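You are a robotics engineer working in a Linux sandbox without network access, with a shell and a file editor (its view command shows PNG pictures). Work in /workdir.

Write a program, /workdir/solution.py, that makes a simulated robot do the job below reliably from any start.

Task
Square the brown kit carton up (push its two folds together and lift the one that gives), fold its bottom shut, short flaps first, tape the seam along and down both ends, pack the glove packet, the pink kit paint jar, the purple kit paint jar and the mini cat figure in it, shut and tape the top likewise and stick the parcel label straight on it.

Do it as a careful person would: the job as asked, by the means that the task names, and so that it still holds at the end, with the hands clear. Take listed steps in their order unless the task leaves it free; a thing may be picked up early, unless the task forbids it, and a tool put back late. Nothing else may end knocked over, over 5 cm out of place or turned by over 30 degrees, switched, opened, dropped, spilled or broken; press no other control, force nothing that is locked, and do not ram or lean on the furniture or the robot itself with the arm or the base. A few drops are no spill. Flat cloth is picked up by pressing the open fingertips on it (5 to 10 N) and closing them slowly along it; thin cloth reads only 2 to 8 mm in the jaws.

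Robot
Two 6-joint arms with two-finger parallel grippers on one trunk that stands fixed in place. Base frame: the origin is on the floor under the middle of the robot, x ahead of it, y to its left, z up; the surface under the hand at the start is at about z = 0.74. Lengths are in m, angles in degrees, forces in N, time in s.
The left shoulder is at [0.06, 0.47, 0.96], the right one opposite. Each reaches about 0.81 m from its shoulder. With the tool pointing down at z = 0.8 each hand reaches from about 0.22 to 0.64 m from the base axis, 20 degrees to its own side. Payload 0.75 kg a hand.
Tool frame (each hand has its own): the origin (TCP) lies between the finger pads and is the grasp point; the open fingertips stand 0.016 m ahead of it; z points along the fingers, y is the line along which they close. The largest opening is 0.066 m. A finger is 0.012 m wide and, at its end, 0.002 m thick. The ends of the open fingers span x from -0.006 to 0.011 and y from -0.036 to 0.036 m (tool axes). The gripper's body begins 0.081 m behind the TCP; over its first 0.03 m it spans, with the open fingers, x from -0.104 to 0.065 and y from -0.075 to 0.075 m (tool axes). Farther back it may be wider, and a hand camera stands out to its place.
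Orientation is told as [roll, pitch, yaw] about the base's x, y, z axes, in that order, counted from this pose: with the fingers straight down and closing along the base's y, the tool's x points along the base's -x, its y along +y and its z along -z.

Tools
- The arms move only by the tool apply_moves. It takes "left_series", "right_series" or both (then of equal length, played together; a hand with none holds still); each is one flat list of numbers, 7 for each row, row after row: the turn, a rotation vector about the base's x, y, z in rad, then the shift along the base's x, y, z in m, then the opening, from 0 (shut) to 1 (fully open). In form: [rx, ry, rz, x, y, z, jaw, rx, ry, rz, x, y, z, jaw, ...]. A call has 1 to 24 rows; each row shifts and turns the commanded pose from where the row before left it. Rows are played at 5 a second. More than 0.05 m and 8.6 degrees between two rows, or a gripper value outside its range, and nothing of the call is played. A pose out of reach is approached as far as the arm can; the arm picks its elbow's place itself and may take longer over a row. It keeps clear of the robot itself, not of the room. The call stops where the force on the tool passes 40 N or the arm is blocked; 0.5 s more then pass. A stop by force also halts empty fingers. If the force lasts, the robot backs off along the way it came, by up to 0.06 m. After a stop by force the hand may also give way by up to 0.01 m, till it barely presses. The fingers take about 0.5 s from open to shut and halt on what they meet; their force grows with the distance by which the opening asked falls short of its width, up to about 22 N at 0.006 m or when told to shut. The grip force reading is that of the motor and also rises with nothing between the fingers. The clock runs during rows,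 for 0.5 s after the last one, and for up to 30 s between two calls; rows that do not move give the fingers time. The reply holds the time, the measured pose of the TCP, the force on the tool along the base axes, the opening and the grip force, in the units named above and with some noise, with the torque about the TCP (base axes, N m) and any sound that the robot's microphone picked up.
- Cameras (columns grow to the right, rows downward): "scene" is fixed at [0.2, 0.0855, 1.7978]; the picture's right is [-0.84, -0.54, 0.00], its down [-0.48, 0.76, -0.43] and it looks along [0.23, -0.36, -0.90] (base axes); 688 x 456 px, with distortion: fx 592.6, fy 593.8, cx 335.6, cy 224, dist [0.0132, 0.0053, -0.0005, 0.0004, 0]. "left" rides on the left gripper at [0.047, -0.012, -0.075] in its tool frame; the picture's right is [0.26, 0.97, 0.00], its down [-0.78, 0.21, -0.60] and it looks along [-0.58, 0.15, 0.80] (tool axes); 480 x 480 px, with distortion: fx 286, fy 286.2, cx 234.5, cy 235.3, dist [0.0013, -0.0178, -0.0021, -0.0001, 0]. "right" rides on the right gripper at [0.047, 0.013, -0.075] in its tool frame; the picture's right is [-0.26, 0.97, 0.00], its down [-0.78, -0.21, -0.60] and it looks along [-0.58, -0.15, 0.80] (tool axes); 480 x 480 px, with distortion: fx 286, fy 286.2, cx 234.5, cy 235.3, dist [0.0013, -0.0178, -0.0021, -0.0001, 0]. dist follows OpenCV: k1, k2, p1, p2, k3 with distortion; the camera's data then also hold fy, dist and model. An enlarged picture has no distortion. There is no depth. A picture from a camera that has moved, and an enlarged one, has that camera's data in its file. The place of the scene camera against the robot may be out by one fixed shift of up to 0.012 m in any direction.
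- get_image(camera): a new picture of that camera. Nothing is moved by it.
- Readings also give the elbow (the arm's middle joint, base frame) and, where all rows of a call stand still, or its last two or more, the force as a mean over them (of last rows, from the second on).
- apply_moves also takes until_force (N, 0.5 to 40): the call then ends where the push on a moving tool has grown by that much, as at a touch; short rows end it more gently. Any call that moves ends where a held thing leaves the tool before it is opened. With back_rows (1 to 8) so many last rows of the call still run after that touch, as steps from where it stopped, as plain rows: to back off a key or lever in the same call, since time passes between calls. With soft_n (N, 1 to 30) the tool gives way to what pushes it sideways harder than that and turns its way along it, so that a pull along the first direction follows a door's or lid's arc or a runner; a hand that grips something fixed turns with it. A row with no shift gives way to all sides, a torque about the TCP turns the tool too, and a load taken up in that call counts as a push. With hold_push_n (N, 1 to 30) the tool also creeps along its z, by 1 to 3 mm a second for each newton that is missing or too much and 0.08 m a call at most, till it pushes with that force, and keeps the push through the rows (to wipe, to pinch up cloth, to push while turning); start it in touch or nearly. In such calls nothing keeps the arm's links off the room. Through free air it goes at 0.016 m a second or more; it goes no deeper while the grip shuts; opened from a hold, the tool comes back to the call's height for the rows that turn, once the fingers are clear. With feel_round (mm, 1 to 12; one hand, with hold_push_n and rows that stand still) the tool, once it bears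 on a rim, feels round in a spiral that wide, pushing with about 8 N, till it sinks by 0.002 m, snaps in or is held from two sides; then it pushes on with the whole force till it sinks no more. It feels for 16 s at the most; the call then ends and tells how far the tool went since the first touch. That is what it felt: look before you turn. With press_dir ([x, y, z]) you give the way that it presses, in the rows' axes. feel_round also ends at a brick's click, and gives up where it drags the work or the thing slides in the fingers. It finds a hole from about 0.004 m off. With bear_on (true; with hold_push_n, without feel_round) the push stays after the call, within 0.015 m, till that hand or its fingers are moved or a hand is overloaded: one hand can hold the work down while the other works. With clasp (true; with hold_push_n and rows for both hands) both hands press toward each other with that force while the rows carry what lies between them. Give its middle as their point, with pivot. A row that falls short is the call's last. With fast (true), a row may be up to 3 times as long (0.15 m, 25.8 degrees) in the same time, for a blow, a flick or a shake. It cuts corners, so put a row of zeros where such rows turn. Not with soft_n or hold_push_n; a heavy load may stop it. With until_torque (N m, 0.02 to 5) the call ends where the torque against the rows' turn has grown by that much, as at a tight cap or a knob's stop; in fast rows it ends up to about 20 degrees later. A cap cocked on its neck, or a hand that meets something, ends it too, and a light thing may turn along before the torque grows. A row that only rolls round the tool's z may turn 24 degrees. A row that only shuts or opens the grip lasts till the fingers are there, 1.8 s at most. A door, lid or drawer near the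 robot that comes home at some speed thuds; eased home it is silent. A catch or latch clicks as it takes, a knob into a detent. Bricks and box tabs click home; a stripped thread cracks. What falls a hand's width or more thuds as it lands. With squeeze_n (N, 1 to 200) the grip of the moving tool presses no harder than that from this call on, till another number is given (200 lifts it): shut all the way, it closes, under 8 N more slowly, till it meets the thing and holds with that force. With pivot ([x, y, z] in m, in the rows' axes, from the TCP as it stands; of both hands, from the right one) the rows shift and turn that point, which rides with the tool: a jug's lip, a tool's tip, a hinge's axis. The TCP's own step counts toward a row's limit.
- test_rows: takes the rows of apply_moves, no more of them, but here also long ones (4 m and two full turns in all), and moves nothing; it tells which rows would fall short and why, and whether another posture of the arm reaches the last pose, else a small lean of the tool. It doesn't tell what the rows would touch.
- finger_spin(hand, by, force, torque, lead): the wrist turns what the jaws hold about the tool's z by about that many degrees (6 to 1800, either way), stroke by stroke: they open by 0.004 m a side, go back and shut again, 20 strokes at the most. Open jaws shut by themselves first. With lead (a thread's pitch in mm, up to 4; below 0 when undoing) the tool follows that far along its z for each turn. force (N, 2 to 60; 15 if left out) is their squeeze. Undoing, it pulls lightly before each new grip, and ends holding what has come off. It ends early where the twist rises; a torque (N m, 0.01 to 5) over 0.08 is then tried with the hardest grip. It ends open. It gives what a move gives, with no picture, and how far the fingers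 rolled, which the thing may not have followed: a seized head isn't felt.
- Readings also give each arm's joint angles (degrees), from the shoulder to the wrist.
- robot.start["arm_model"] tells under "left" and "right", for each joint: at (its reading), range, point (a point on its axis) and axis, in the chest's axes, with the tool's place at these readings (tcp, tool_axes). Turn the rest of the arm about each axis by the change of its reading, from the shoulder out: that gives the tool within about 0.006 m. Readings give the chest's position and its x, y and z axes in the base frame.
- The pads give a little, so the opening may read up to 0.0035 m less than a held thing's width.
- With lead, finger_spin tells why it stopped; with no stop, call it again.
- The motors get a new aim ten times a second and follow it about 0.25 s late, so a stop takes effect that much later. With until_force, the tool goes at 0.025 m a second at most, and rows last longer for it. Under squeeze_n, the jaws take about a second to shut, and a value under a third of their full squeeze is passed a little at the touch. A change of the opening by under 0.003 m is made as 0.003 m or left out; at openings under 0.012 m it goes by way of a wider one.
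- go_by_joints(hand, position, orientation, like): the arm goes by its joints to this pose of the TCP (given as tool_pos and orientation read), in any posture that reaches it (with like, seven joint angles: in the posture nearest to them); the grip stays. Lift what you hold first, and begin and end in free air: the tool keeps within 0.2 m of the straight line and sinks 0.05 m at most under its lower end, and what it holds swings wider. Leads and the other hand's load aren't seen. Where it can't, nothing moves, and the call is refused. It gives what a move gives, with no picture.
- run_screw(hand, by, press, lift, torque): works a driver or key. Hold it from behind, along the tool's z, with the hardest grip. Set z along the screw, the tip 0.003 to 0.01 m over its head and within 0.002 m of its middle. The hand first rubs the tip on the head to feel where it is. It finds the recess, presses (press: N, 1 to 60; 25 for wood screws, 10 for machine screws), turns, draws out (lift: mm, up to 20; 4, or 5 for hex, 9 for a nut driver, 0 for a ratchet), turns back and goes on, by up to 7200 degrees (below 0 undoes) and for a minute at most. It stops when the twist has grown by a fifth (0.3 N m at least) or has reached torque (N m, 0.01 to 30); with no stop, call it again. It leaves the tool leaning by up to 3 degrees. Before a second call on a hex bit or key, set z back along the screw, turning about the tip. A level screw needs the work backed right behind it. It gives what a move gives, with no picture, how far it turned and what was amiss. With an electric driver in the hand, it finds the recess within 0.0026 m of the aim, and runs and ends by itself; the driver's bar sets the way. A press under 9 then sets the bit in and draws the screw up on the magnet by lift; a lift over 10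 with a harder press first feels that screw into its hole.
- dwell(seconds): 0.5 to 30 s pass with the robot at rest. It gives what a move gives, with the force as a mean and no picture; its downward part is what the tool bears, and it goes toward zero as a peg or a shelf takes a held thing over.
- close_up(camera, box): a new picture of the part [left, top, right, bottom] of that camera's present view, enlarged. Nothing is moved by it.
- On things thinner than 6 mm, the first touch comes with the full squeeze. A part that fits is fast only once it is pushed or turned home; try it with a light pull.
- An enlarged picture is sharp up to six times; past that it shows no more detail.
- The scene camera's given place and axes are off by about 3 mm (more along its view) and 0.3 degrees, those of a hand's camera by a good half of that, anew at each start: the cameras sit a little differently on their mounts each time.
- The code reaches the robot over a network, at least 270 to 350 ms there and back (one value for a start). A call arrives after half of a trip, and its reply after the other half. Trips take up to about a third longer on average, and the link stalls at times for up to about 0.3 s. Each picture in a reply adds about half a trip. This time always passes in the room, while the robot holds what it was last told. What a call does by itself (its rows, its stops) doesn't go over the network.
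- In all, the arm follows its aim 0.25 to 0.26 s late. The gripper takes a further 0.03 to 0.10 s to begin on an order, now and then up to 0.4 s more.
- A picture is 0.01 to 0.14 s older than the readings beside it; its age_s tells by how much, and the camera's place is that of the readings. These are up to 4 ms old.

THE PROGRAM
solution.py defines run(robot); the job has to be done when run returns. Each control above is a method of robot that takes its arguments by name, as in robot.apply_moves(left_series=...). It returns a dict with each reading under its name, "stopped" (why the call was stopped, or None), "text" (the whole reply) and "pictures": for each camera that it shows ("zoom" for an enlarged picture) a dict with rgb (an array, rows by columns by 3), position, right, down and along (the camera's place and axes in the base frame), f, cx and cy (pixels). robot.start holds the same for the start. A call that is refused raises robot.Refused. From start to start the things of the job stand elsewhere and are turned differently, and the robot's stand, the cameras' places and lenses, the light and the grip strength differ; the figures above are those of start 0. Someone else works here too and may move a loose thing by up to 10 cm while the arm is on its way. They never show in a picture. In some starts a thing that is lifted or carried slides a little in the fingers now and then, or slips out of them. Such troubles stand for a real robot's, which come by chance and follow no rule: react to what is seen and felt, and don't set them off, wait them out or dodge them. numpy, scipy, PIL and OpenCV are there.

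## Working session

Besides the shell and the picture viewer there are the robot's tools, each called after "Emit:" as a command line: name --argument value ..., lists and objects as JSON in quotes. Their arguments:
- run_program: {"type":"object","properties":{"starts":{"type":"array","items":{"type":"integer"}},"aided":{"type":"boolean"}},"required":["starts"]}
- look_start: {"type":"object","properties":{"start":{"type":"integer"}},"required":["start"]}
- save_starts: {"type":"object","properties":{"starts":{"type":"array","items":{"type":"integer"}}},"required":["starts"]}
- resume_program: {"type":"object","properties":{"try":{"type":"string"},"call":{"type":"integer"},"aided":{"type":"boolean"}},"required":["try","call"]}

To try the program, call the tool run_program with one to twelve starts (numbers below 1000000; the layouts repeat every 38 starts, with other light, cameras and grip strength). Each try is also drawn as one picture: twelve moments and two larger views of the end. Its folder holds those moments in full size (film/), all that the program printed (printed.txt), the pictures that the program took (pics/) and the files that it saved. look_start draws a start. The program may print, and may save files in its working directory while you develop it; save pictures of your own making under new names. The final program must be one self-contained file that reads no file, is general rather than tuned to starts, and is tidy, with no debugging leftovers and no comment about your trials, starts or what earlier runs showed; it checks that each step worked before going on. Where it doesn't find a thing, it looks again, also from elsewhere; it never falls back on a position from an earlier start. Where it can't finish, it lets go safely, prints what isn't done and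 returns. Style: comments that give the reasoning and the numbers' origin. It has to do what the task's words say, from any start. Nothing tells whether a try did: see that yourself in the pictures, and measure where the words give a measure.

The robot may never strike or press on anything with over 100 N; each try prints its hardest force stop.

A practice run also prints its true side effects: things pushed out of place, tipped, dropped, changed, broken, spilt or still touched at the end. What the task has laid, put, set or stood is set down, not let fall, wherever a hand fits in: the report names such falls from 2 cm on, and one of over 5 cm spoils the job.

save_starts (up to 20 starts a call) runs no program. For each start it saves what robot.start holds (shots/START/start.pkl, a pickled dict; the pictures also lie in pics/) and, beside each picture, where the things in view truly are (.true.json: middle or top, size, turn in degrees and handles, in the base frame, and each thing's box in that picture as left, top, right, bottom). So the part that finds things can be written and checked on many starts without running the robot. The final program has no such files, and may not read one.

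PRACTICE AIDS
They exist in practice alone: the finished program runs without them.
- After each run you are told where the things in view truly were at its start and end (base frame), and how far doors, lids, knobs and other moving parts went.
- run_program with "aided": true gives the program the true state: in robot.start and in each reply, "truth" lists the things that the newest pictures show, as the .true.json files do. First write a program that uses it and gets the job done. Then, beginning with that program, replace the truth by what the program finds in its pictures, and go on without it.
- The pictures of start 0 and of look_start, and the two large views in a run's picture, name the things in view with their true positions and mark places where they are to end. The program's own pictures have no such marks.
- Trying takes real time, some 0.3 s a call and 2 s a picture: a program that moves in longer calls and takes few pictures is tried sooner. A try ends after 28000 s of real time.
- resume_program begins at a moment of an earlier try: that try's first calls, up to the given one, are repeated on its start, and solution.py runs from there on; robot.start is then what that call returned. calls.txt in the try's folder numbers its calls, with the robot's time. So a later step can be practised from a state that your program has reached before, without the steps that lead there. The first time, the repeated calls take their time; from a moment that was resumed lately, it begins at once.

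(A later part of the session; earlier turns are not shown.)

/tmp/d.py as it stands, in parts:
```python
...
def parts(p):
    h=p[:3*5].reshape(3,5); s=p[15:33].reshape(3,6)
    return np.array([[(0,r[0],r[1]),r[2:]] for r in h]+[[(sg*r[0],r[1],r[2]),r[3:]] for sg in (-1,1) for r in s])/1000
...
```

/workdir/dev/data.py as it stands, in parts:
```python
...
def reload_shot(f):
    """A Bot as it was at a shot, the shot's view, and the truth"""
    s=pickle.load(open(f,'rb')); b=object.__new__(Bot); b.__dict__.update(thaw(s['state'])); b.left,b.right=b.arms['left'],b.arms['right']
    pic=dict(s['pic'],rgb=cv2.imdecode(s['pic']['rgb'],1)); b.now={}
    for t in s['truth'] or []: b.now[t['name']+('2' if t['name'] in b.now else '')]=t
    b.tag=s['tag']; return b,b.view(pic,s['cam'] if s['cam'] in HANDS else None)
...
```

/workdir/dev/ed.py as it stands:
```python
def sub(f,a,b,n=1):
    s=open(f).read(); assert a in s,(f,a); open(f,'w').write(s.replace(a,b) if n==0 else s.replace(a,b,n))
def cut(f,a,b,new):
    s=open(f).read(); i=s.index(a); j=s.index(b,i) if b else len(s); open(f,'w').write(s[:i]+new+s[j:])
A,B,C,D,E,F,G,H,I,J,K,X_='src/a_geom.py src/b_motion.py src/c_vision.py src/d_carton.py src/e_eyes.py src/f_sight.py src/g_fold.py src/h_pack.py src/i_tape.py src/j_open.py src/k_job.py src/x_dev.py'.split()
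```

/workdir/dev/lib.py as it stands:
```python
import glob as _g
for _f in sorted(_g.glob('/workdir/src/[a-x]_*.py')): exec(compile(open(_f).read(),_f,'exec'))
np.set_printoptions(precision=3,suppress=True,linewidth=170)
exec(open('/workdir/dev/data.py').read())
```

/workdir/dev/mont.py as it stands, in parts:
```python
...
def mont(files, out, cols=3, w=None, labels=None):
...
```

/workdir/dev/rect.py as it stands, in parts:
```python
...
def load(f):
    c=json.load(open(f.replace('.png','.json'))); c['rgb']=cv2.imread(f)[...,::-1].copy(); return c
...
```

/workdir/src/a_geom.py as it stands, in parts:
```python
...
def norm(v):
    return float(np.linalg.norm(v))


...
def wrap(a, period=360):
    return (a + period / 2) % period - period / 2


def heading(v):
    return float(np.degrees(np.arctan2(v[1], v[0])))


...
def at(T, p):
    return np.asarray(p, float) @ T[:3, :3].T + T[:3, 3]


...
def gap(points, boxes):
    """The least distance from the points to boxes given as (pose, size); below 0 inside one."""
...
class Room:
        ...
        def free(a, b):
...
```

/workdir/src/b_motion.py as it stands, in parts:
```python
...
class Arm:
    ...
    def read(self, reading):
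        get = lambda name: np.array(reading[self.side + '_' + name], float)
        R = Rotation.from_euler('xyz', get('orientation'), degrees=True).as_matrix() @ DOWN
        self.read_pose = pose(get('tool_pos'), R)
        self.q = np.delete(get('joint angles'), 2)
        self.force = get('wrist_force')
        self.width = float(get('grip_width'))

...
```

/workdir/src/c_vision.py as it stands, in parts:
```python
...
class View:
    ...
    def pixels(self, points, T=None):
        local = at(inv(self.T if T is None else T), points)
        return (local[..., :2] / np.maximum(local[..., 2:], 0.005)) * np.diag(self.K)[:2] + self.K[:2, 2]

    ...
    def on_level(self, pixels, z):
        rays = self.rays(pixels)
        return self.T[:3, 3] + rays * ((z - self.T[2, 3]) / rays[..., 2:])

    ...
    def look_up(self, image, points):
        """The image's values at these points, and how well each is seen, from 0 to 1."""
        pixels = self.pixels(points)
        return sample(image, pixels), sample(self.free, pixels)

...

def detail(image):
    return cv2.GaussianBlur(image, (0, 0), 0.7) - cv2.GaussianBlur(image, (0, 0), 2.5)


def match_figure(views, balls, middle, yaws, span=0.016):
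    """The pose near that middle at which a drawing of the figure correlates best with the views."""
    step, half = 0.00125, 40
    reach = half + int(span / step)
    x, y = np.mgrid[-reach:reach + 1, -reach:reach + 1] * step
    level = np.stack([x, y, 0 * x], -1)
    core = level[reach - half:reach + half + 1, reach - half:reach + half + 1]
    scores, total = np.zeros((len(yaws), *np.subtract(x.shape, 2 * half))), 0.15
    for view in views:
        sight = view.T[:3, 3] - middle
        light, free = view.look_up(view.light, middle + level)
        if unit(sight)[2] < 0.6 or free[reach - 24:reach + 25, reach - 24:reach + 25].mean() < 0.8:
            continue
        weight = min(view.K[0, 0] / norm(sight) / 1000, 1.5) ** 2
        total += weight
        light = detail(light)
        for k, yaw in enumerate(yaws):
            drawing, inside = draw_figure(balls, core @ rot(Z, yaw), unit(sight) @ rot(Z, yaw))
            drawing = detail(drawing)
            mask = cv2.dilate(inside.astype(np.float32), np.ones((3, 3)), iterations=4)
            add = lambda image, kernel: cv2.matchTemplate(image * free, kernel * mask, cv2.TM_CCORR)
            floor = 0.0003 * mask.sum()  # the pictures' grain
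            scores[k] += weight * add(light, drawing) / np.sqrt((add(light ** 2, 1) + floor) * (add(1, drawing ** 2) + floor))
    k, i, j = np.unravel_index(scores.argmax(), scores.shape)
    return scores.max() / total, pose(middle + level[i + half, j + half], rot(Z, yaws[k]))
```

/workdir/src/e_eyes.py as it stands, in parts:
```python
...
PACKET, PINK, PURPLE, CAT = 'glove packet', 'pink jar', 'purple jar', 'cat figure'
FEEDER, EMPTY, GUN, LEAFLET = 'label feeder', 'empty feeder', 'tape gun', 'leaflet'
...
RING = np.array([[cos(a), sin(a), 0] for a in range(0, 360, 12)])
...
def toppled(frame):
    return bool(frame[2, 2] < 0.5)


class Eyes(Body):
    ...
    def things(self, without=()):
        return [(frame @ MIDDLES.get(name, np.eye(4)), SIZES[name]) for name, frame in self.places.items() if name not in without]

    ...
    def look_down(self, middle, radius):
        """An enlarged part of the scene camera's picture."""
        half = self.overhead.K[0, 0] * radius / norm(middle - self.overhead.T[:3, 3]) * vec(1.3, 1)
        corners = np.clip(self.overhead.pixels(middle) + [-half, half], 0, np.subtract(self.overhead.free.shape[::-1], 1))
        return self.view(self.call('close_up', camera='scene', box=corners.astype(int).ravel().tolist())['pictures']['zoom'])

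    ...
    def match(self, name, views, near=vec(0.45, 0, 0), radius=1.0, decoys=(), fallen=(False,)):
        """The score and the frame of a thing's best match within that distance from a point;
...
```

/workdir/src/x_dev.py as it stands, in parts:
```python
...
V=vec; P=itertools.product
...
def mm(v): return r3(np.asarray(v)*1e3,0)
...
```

```bash
cd /workdir; grep '!!' runs/120_start21/log.txt | cut -c1-200; cat > /tmp/c1.py <<'E'
exec(open('/workdir/dev/lib.py').read())
ims=[]
for run,a,z in (('120_start21',40,105),('120_start18',168,226),('120_start5',98,173)):
    groups=[]
    for f in sorted(glob.glob(f'runs/{run}/shot_*.pkl')):
        if a<int(f[-8:-4])<=z:
            b,v=reload_shot(f)
            if 'look_closer' not in b.tag: continue
            if v.side is None: groups.append([])
            groups[-1].append(v); t=b.now.get('mini cat figure'); v.t=t and at(b.gauge,V(*t['centre'])); v.b=b; v.f=f[-8:-4]
    for g in groups:
        near=g[0].on_level(V(*g[0].free.shape[::-1])/2,0.77); b=g[-1].b; sc,K=b.match(CAT,g,near,0.14,fallen=(False,True)); t=[v.t for v in g if v.t is not None]
        print(run,g[0].f,len(g),mm(near[:2]),round(sc,2),mm(K[:3,3]),t and mm(t[0]),t and round(b.match(CAT,g,t[0],0.02,fallen=(False,True))[0],2),'leaflet',mm(b.places[LEAFLET][:2,3]))
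    ims+=[v.rgb for v in groups[0]][:5]; ims+=[np.zeros((9,9,3))]*(-len(ims)%5)
mont(ims,5,300)
E
python3 /tmp/c1.py
```

```text
148 !!  ['right  out of reach: row 1 (row 1: joint 2 at its end (1 is at the shoulder); short by 0.006 m and 1.0 degrees)'] move_gun>insist>take_gun>descend>settle
201 !!  row 1 (right ) at 48 N  move_gun>insist>take_gun>grip
120_start21 0065 3 [404, 45] 0.21 [397, 41, 778] [403, 43, 778] 0.22 leaflet [718, -251]
120_start21 0103 1 [696, -37] 0.27 [721, -58, 756] [403, 43, 778] 0 leaflet [718, -251]
120_start21 0104 1 [696, -37] 0.26 [721, -58, 756] [403, 43, 778] 0 leaflet [718, -251]
120_start21 0105 1 [696, -37] 0.27 [721, -59, 756] [403, 43, 778] 0 leaflet [718, -251]
120_start18 0171 3 [359, 13] 0.22 [451, 35, 756] [444, 36, 753] 0.23 leaflet [679, -180]
120_start18 0209 3 [451, 32] 0.21 [451, 34, 756] [444, 36, 753] 0.23 leaflet [679, -180]
120_start18 0215 3 [451, 32] 0.22 [451, 35, 756] [444, 36, 753] 0.23 leaflet [679, -180]
120_start18 0221 3 [451, 32] 0.21 [451, 34, 756] [444, 36, 753] 0.23 leaflet [679, -180]
120_start5 0102 5 [333, 236] 0.23 [355, 192, 756] [354, 191, 753] 0.25 leaflet [672, -218]
120_start5 0144 5 [339, 180] 0.26 [355, 191, 756] [354, 191, 753] 0.26 leaflet [672, -218]
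120_start5 0154 5 [339, 180] 0.26 [355, 191, 756] [354, 191, 753] 0.27 leaflet [672, -218]
120_start5 0164 5 [339, 180] 0.26 [355, 191, 756] [354, 191, 753] 0.27 leaflet [672, -218]
```

View /workdir/v/a.png

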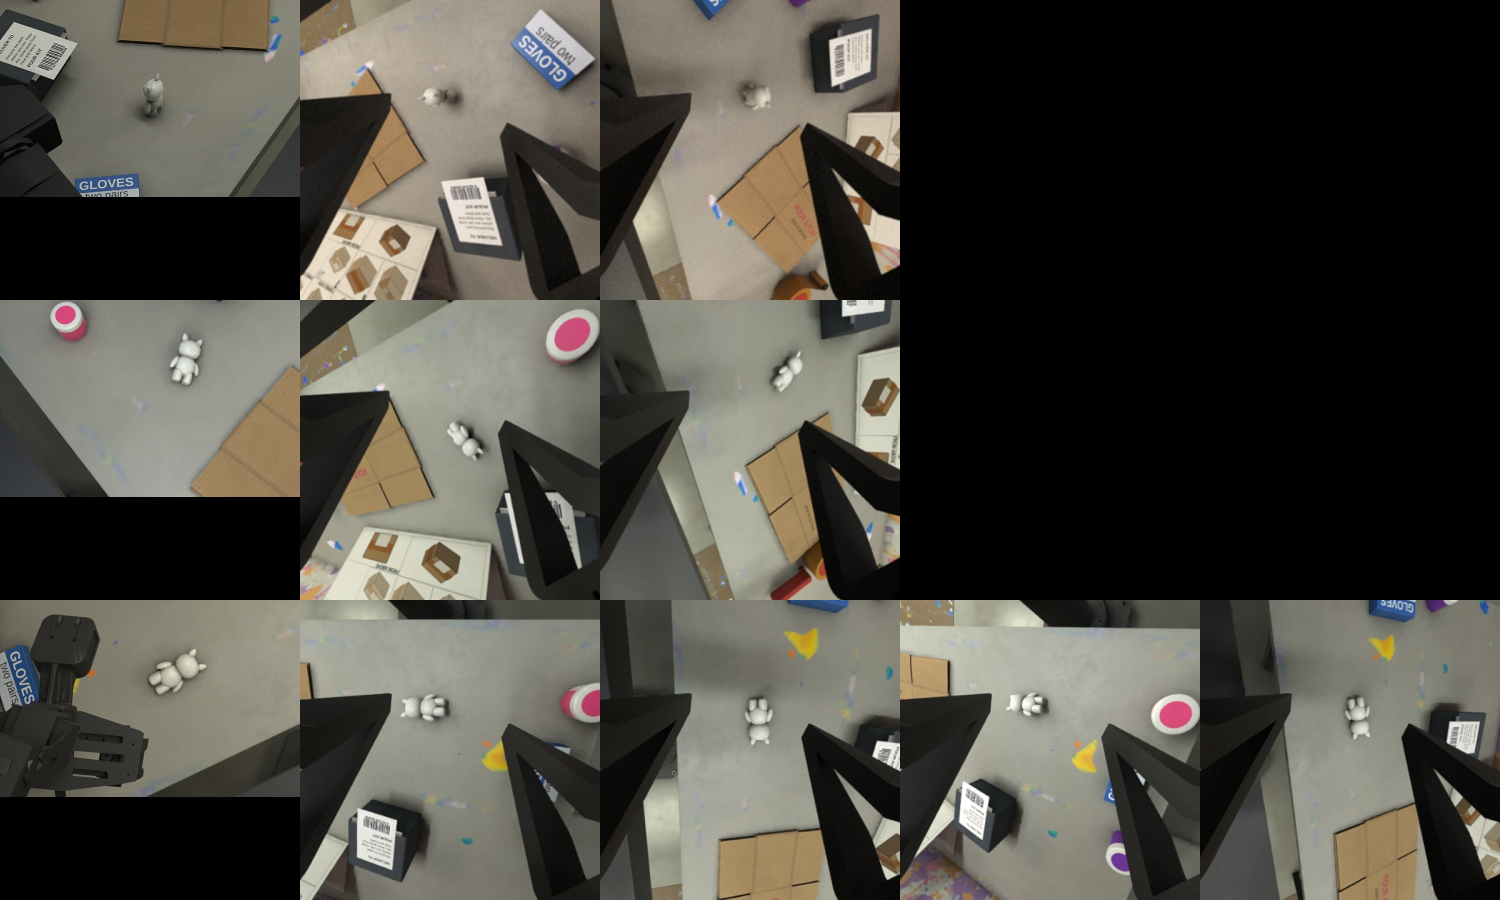

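```bash
cd /workdir; cat > /tmp/c2.py <<'E'
exec(open('/workdir/dev/lib.py').read())
from multiprocessing import Pool
G=[]
for d in sorted(glob.glob('runs/11[6-9]_*')+glob.glob('runs/120_*')):
    g=None; seen=set()
    for f in sorted(glob.glob(d+'/shot_*.pkl')):
        s=pickle.load(open(f,'rb')); t=[t for t in s['truth'] or [] if 'cat' in t['name']]
        if 'look_closer' not in s['tag']: g=None; continue
        if s['cam']=='scene' or g is None: g=dict(fs=[],t=None); G.append(g)
        g['fs'].append(f)
        if t: g['t']=(at(s['state']['gauge'],V(*t[0]['centre'])),t[0]['yaw'],t[0]['tilt'])
out=[]; seen=set()
for g in G:
    if g['t'] is None or len(g['fs'])<2: continue
    b,v=reload_shot(g['fs'][0]); near=v.on_level(V(*v.free.shape[::-1])/2,0.77); key=(g['fs'][0][:-14],tuple(np.round(g['t'][0],2)))
    if norm((near-g['t'][0])[:2])<0.12 and key not in seen and g['t'][0][2]>0.7: seen.add(key); out.append(g)
pickle.dump(out,open('/tmp/catgroups.pkl','wb')); print(len(out))
E
python3 /tmp/c2.py; cat > /tmp/c3.py <<'E'
exec(open('/workdir/dev/lib.py').read())
from multiprocessing import Pool
import inspect
G=pickle.load(open('/tmp/catgroups.pkl','rb')); src=open('src/c_vision.py').read(); src=src[src.index('def match_figure'):]
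VAR={'base':src,
 'max3':src.replace("scores[k] += weight * add(light, drawing) / np.sqrt((add(light ** 2, 1) + floor) * (add(1, drawing ** 2) + floor))","m = add(light, drawing) / np.sqrt((add(light ** 2, 1) + floor) * (add(1, drawing ** 2) + floor)); scores[k] += weight * (0.2*m+0.8*cv2.dilate(m.astype(np.float32),np.ones((3,3))))"),
 'wide':src+"\ndef detail(image):\n    return cv2.GaussianBlur(image, (0, 0), 1.2) - cv2.GaussianBlur(image, (0, 0), 4)\n"}
D0="def detail(image):\n    return cv2.GaussianBlur(image, (0, 0), 0.7) - cv2.GaussianBlur(image, (0, 0), 2.5)\n"
def one(g):
    L=[reload_shot(f) for f in g['fs']]; b=L[-1][0]; vs=[v for _,v in L]; t=g['t'][0]; o=[]
    for k,s in VAR.items():
        exec(D0,globals()); exec(s,globals())
        sc,K=b.match(CAT,vs,t+V(0.02,0,0),0.14,fallen=(False,True)); fa=b.match(CAT,vs,t,0.2,decoys=[t+0.03*r for r in RING[::3]]+[t],fallen=(False,True))[0]
        o.append(f"{sc:.2f}/{fa:.2f} {norm((K[:3,3]-t)[:2])*1e3:2.0f} {wrap(heading(K[:3,0])-g['t'][1],180):3.0f}{'!' if toppled(K)!=(g['t'][2]>45) else ' '}")
    return f"{g['fs'][0][5:-14]:12}{len(vs)} {g['t'][2]:3} "+' | '.join(o)
with Pool(2) as p: print('\n'.join(p.map(one,G)))
E
OMP_NUM_THREADS=1 python3 /tmp/c3.py
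```

```text
33
116_start10 5   0 0.28/0.25  4   1  | 0.37/0.26  4   1  | 0.42/0.36  4   1 
116_start25 5   0 0.34/0.21  4 -12  | 0.38/0.22  4 -12  | 0.49/0.30  4   3 
116_start26 5   0 0.43/0.12  6  -4  | 0.44/0.13  6  -4  | 0.55/0.17  6  -4 
116_start30 5   0 0.28/0.17  4   7  | 0.30/0.19  4   7  | 0.40/0.23  3   7 
116_start33 5   0 0.28/0.13  4  -6  | 0.31/0.15  4  -6  | 0.38/0.19  4  -6 
116_start36 5  87 0.38/0.16  4  -1  | 0.46/0.17  3  -1  | 0.57/0.25  3  -1 
117_start0  3   0 0.38/0.22  2  -1  | 0.45/0.24  4  -1  | 0.51/0.30  4  -1 
117_start4  5   0 0.23/0.18  4   3  | 0.37/0.20  2   3  | 0.43/0.28  3   3 
117_start8  5   0 0.30/0.28  6  -6  | 0.33/0.28  4   9  | 0.43/0.40  4   9 
118_start11 5   0 0.54/0.23  1  -5  | 0.60/0.23  1  -5  | 0.70/0.32  1  -5 
118_start11 5   0 0.27/0.17  2 -10  | 0.30/0.19  1   5  | 0.42/0.25  2   5 
118_start12 5   0 0.36/0.17  4 -10  | 0.44/0.18  4 -10  | 0.54/0.22  4 -10 
118_start15 5  80 0.34/0.20  7  -9  | 0.35/0.22  7  -9  | 0.50/0.29  7  -9 
118_start15 5   0 0.41/0.14  7  -2  | 0.44/0.15  8  -2  | 0.51/0.18  7  -2 
118_start29 5   0 0.41/0.12  4  -4  | 0.41/0.14  4  -4  | 0.52/0.17  4  -4 
118_start30 5  87 0.35/0.17  1   4  | 0.36/0.19  1   4  | 0.50/0.23  1   4 
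118_start9  5   0 0.29/0.32  3  -6  | 0.36/0.32  3  -6  | 0.40/0.37  3  -6 
119_start1  3   0 0.25/0.29  6   1  | 0.27/0.29  6   1  | 0.28/0.42 12   1 
119_start1  3   0 0.20/0.25  7   3  | 0.21/0.25  7   3  | 0.28/0.32 21 -12 
119_start12 3   0 0.53/0.22  2  -0  | 0.54/0.24  2  -0  | 0.61/0.28  2  -0 
119_start30 5   0 0.28/0.18  5   7  | 0.31/0.20  4   7  | 0.40/0.26  3   7 
120_start12 5   0 0.46/0.17  3  -2  | 0.48/0.19  3  -2  | 0.58/0.25  3  -2 
120_start18 5  80 0.28/0.21  2   5  | 0.31/0.23  3   5  | 0.44/0.31  3   5 
120_start18 3  86 0.22/0.31  8  -9  | 0.24/0.31  7  -9  | 0.37/0.41  5  -9 
120_start18 3  80 0.39/0.23  2  -2  | 0.43/0.23  3  -2  | 0.59/0.29  3  -2 
120_start2  5   0 0.40/0.22  1  -1  | 0.41/0.23  1  -1  | 0.50/0.29  2  -1 
120_start20 3  86 0.38/0.20  2   1  | 0.39/0.20  2   1  | 0.54/0.23  2   1 
120_start21 3   0 0.21/0.29  6  -5  | 0.26/0.29  5  -5  | 0.29/0.35  6  -5 
120_start26 5  87 0.30/0.22  2  -6  | 0.32/0.23  2  -6  | 0.46/0.32  2  -6 
120_start5  5  86 0.23/0.16  1   6  | 0.28/0.16  1   6  | 0.38/0.19  2   6 
120_start5  5  87 0.36/0.19  2   5  | 0.37/0.19  2   5  | 0.51/0.24  2   5 
120_start7  5  87 0.47/0.09  3   0  | 0.50/0.10  3   0  | 0.64/0.10  3   0 
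120_start7  5  86 0.48/0.19  3   2  | 0.49/0.19  3   2  | 0.65/0.25  3   2 
```

```bash
cd /workdir; cat > /tmp/e5.py <<'E'
exec(open('dev/ed.py').read())
sub(C,'''            scores[k] += weight * add(light, drawing) / np.sqrt((add(light ** 2, 1) + floor) * (add(1, drawing ** 2) + floor))
''','''            fit = add(light, drawing) / np.sqrt((add(light ** 2, 1) + floor) * (add(1, drawing ** 2) + floor))
            scores[k] += weight * (0.2 * fit + 0.8 * ndimage.maximum_filter(fit, 3))  # the views disagree by a millimetre or two
''')
sub(E,'''        corners = np.clip(self.overhead.pixels(middle) + [-half, half], 0, np.subtract(self.overhead.free.shape[::-1], 1))
''','''        last = np.subtract(self.overhead.free.shape[::-1], 1)
        corners = np.clip(np.clip(self.overhead.pixels(middle), 0, last) + [-half, half], 0, last)
''')
E
python3 /tmp/e5.py; cat > /tmp/c4.py <<'E'
exec(open('/workdir/dev/lib.py').read())
from multiprocessing import Pool
G=pickle.load(open('/tmp/catgroups.pkl','rb'))
def one(g):
    L=[reload_shot(f) for f in g['fs']]; b=L[-1][0]; vs=[v for _,v in L]; t=g['t'][0]
    sc,K=b.match(CAT,vs,t+V(0.02,0,0),0.14,fallen=(False,True)); fa,F_=b.match(CAT,vs,t,0.3,decoys=[t+0.03*r for r in RING[::3]]+[t],fallen=(False,True)); p=F_[:3,3]
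    near=min([(gap(p[None],b.things([m for m in b.places if m!=n])),n) for n in b.places if n!=CAT]+[(gap(p[None],b.box.parts()),'box'),(p[0]-b.front,'front'),(b.left_edge-p[1],'left')])
    n=sum(v.look_up(v.light,p[None,None])[1].item()>0.5 for v in vs)
    return (fa,f"{g['fs'][0][5:-14]:12}{len(vs)} {sc:.2f}/{fa:.2f} {mm(p)} seen {n} {near[1]} {near[0]*1e3:.0f}")
with Pool(2) as p: print('\n'.join(x[1] for x in sorted(p.map(one,G))[::-1][:16]))
E
OMP_NUM_THREADS=1 python3 /tmp/c4.py
```

```text
118_start9  5 0.36/0.30 [294, 78, 778] seen 1 glove packet 12
119_start1  3 0.27/0.29 [533, 275, 778] seen 1 label feeder 28
120_start21 3 0.26/0.29 [417, 244, 778] seen 1 glove packet 23
119_start30 5 0.31/0.27 [551, 99, 778] seen 2 label feeder 26
117_start8  5 0.33/0.27 [422, 115, 778] seen 1 box 41
118_start30 5 0.36/0.26 [552, 99, 778] seen 2 label feeder 26
116_start10 5 0.37/0.26 [624, 224, 778] seen 4 label feeder -7
116_start30 5 0.30/0.26 [551, 99, 778] seen 2 label feeder 25
120_start7  5 0.50/0.26 [637, 113, 756] seen 4 label feeder -16
119_start1  3 0.21/0.25 [370, 213, 756] seen 3 purple jar -1
120_start18 3 0.43/0.24 [683, 29, 778] seen 3 leaflet 1
119_start12 3 0.54/0.24 [380, 94, 778] seen 3 pink jar -12
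117_start0  3 0.45/0.24 [532, -8, 778] seen 3 label feeder 13
120_start2  5 0.41/0.23 [680, 84, 756] seen 2 label feeder 33
120_start18 3 0.24/0.23 [681, 39, 756] seen 2 leaflet 4
116_start25 5 0.38/0.22 [454, 143, 778] seen 3 label feeder 83
```

```bash
cd /workdir && ls && ls src exp dev && wc -l src/*.py
```

```text
dev
exp
old
pics
runs
shots
solution.py
src
src_old
start0
v
dev:
boxshots.pkl
cal1.py
cal35.pkl
data.py
db.pkl
db.py
design.py
dry.py
ed.py
fit1.py
fit2.py
hm.py
l1.py
last.sh
layouts.py
lib.py
logs.sh
mk.py
mont.py
mv.sh
p4.py
p8.py
p9.py
plan.py
rect.py
rel.py
s1.py
s2.py
s3.py
s4.py
s5.py
v1.py
v2.py
v3.py
v4.py
v5.py

exp:
e1.py
e10.py
e11.py
e12.py
e13.py
e14.py
e15.py
e16.py
e17.py
e18.py
e19.py
e2.py
e20.py
e21.py
e22.py
e23.py
e24.py
e25.py
e26.py
e27.py
e28.py
e29.py
e3.py
e30.py
e31.py
e32.py
e33.py
e34.py
e35.py
e36.py
e37.py
e38.py
e39.py
e4.py
e40.py
e41.py
e42.py
e43.py
e44.py
e5.py
e6.py
e7.py
e8.py
e9.py
f1.py
f2.py
f3.py
f4.py
f5.py
f6.py
f7.py
f8.py
f9.py
g1.py
g2.py
g3.py
g4.py
h1.py
h2.py

src:
a_geom.py
b_motion.py
c_vision.py
d_carton.py
e_eyes.py
f_sight.py
g_fold.py
h_pack.py
i_tape.py
j_open.py
k_job.py
x_dev.py
   279 src/a_geom.py
   293 src/b_motion.py
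   282 src/c_vision.py
    88 src/d_carton.py
   307 src/e_eyes.py
   127 src/f_sight.py
   239 src/g_fold.py
   172 src/h_pack.py
   243 src/i_tape.py
   251 src/j_open.py
   283 src/k_job.py
   180 src/x_dev.py
  2744 total
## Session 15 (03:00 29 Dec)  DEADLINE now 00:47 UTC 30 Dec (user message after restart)
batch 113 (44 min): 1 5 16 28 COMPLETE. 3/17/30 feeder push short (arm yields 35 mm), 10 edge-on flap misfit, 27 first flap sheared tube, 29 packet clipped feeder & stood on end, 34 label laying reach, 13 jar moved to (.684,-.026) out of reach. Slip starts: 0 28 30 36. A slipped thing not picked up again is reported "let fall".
```

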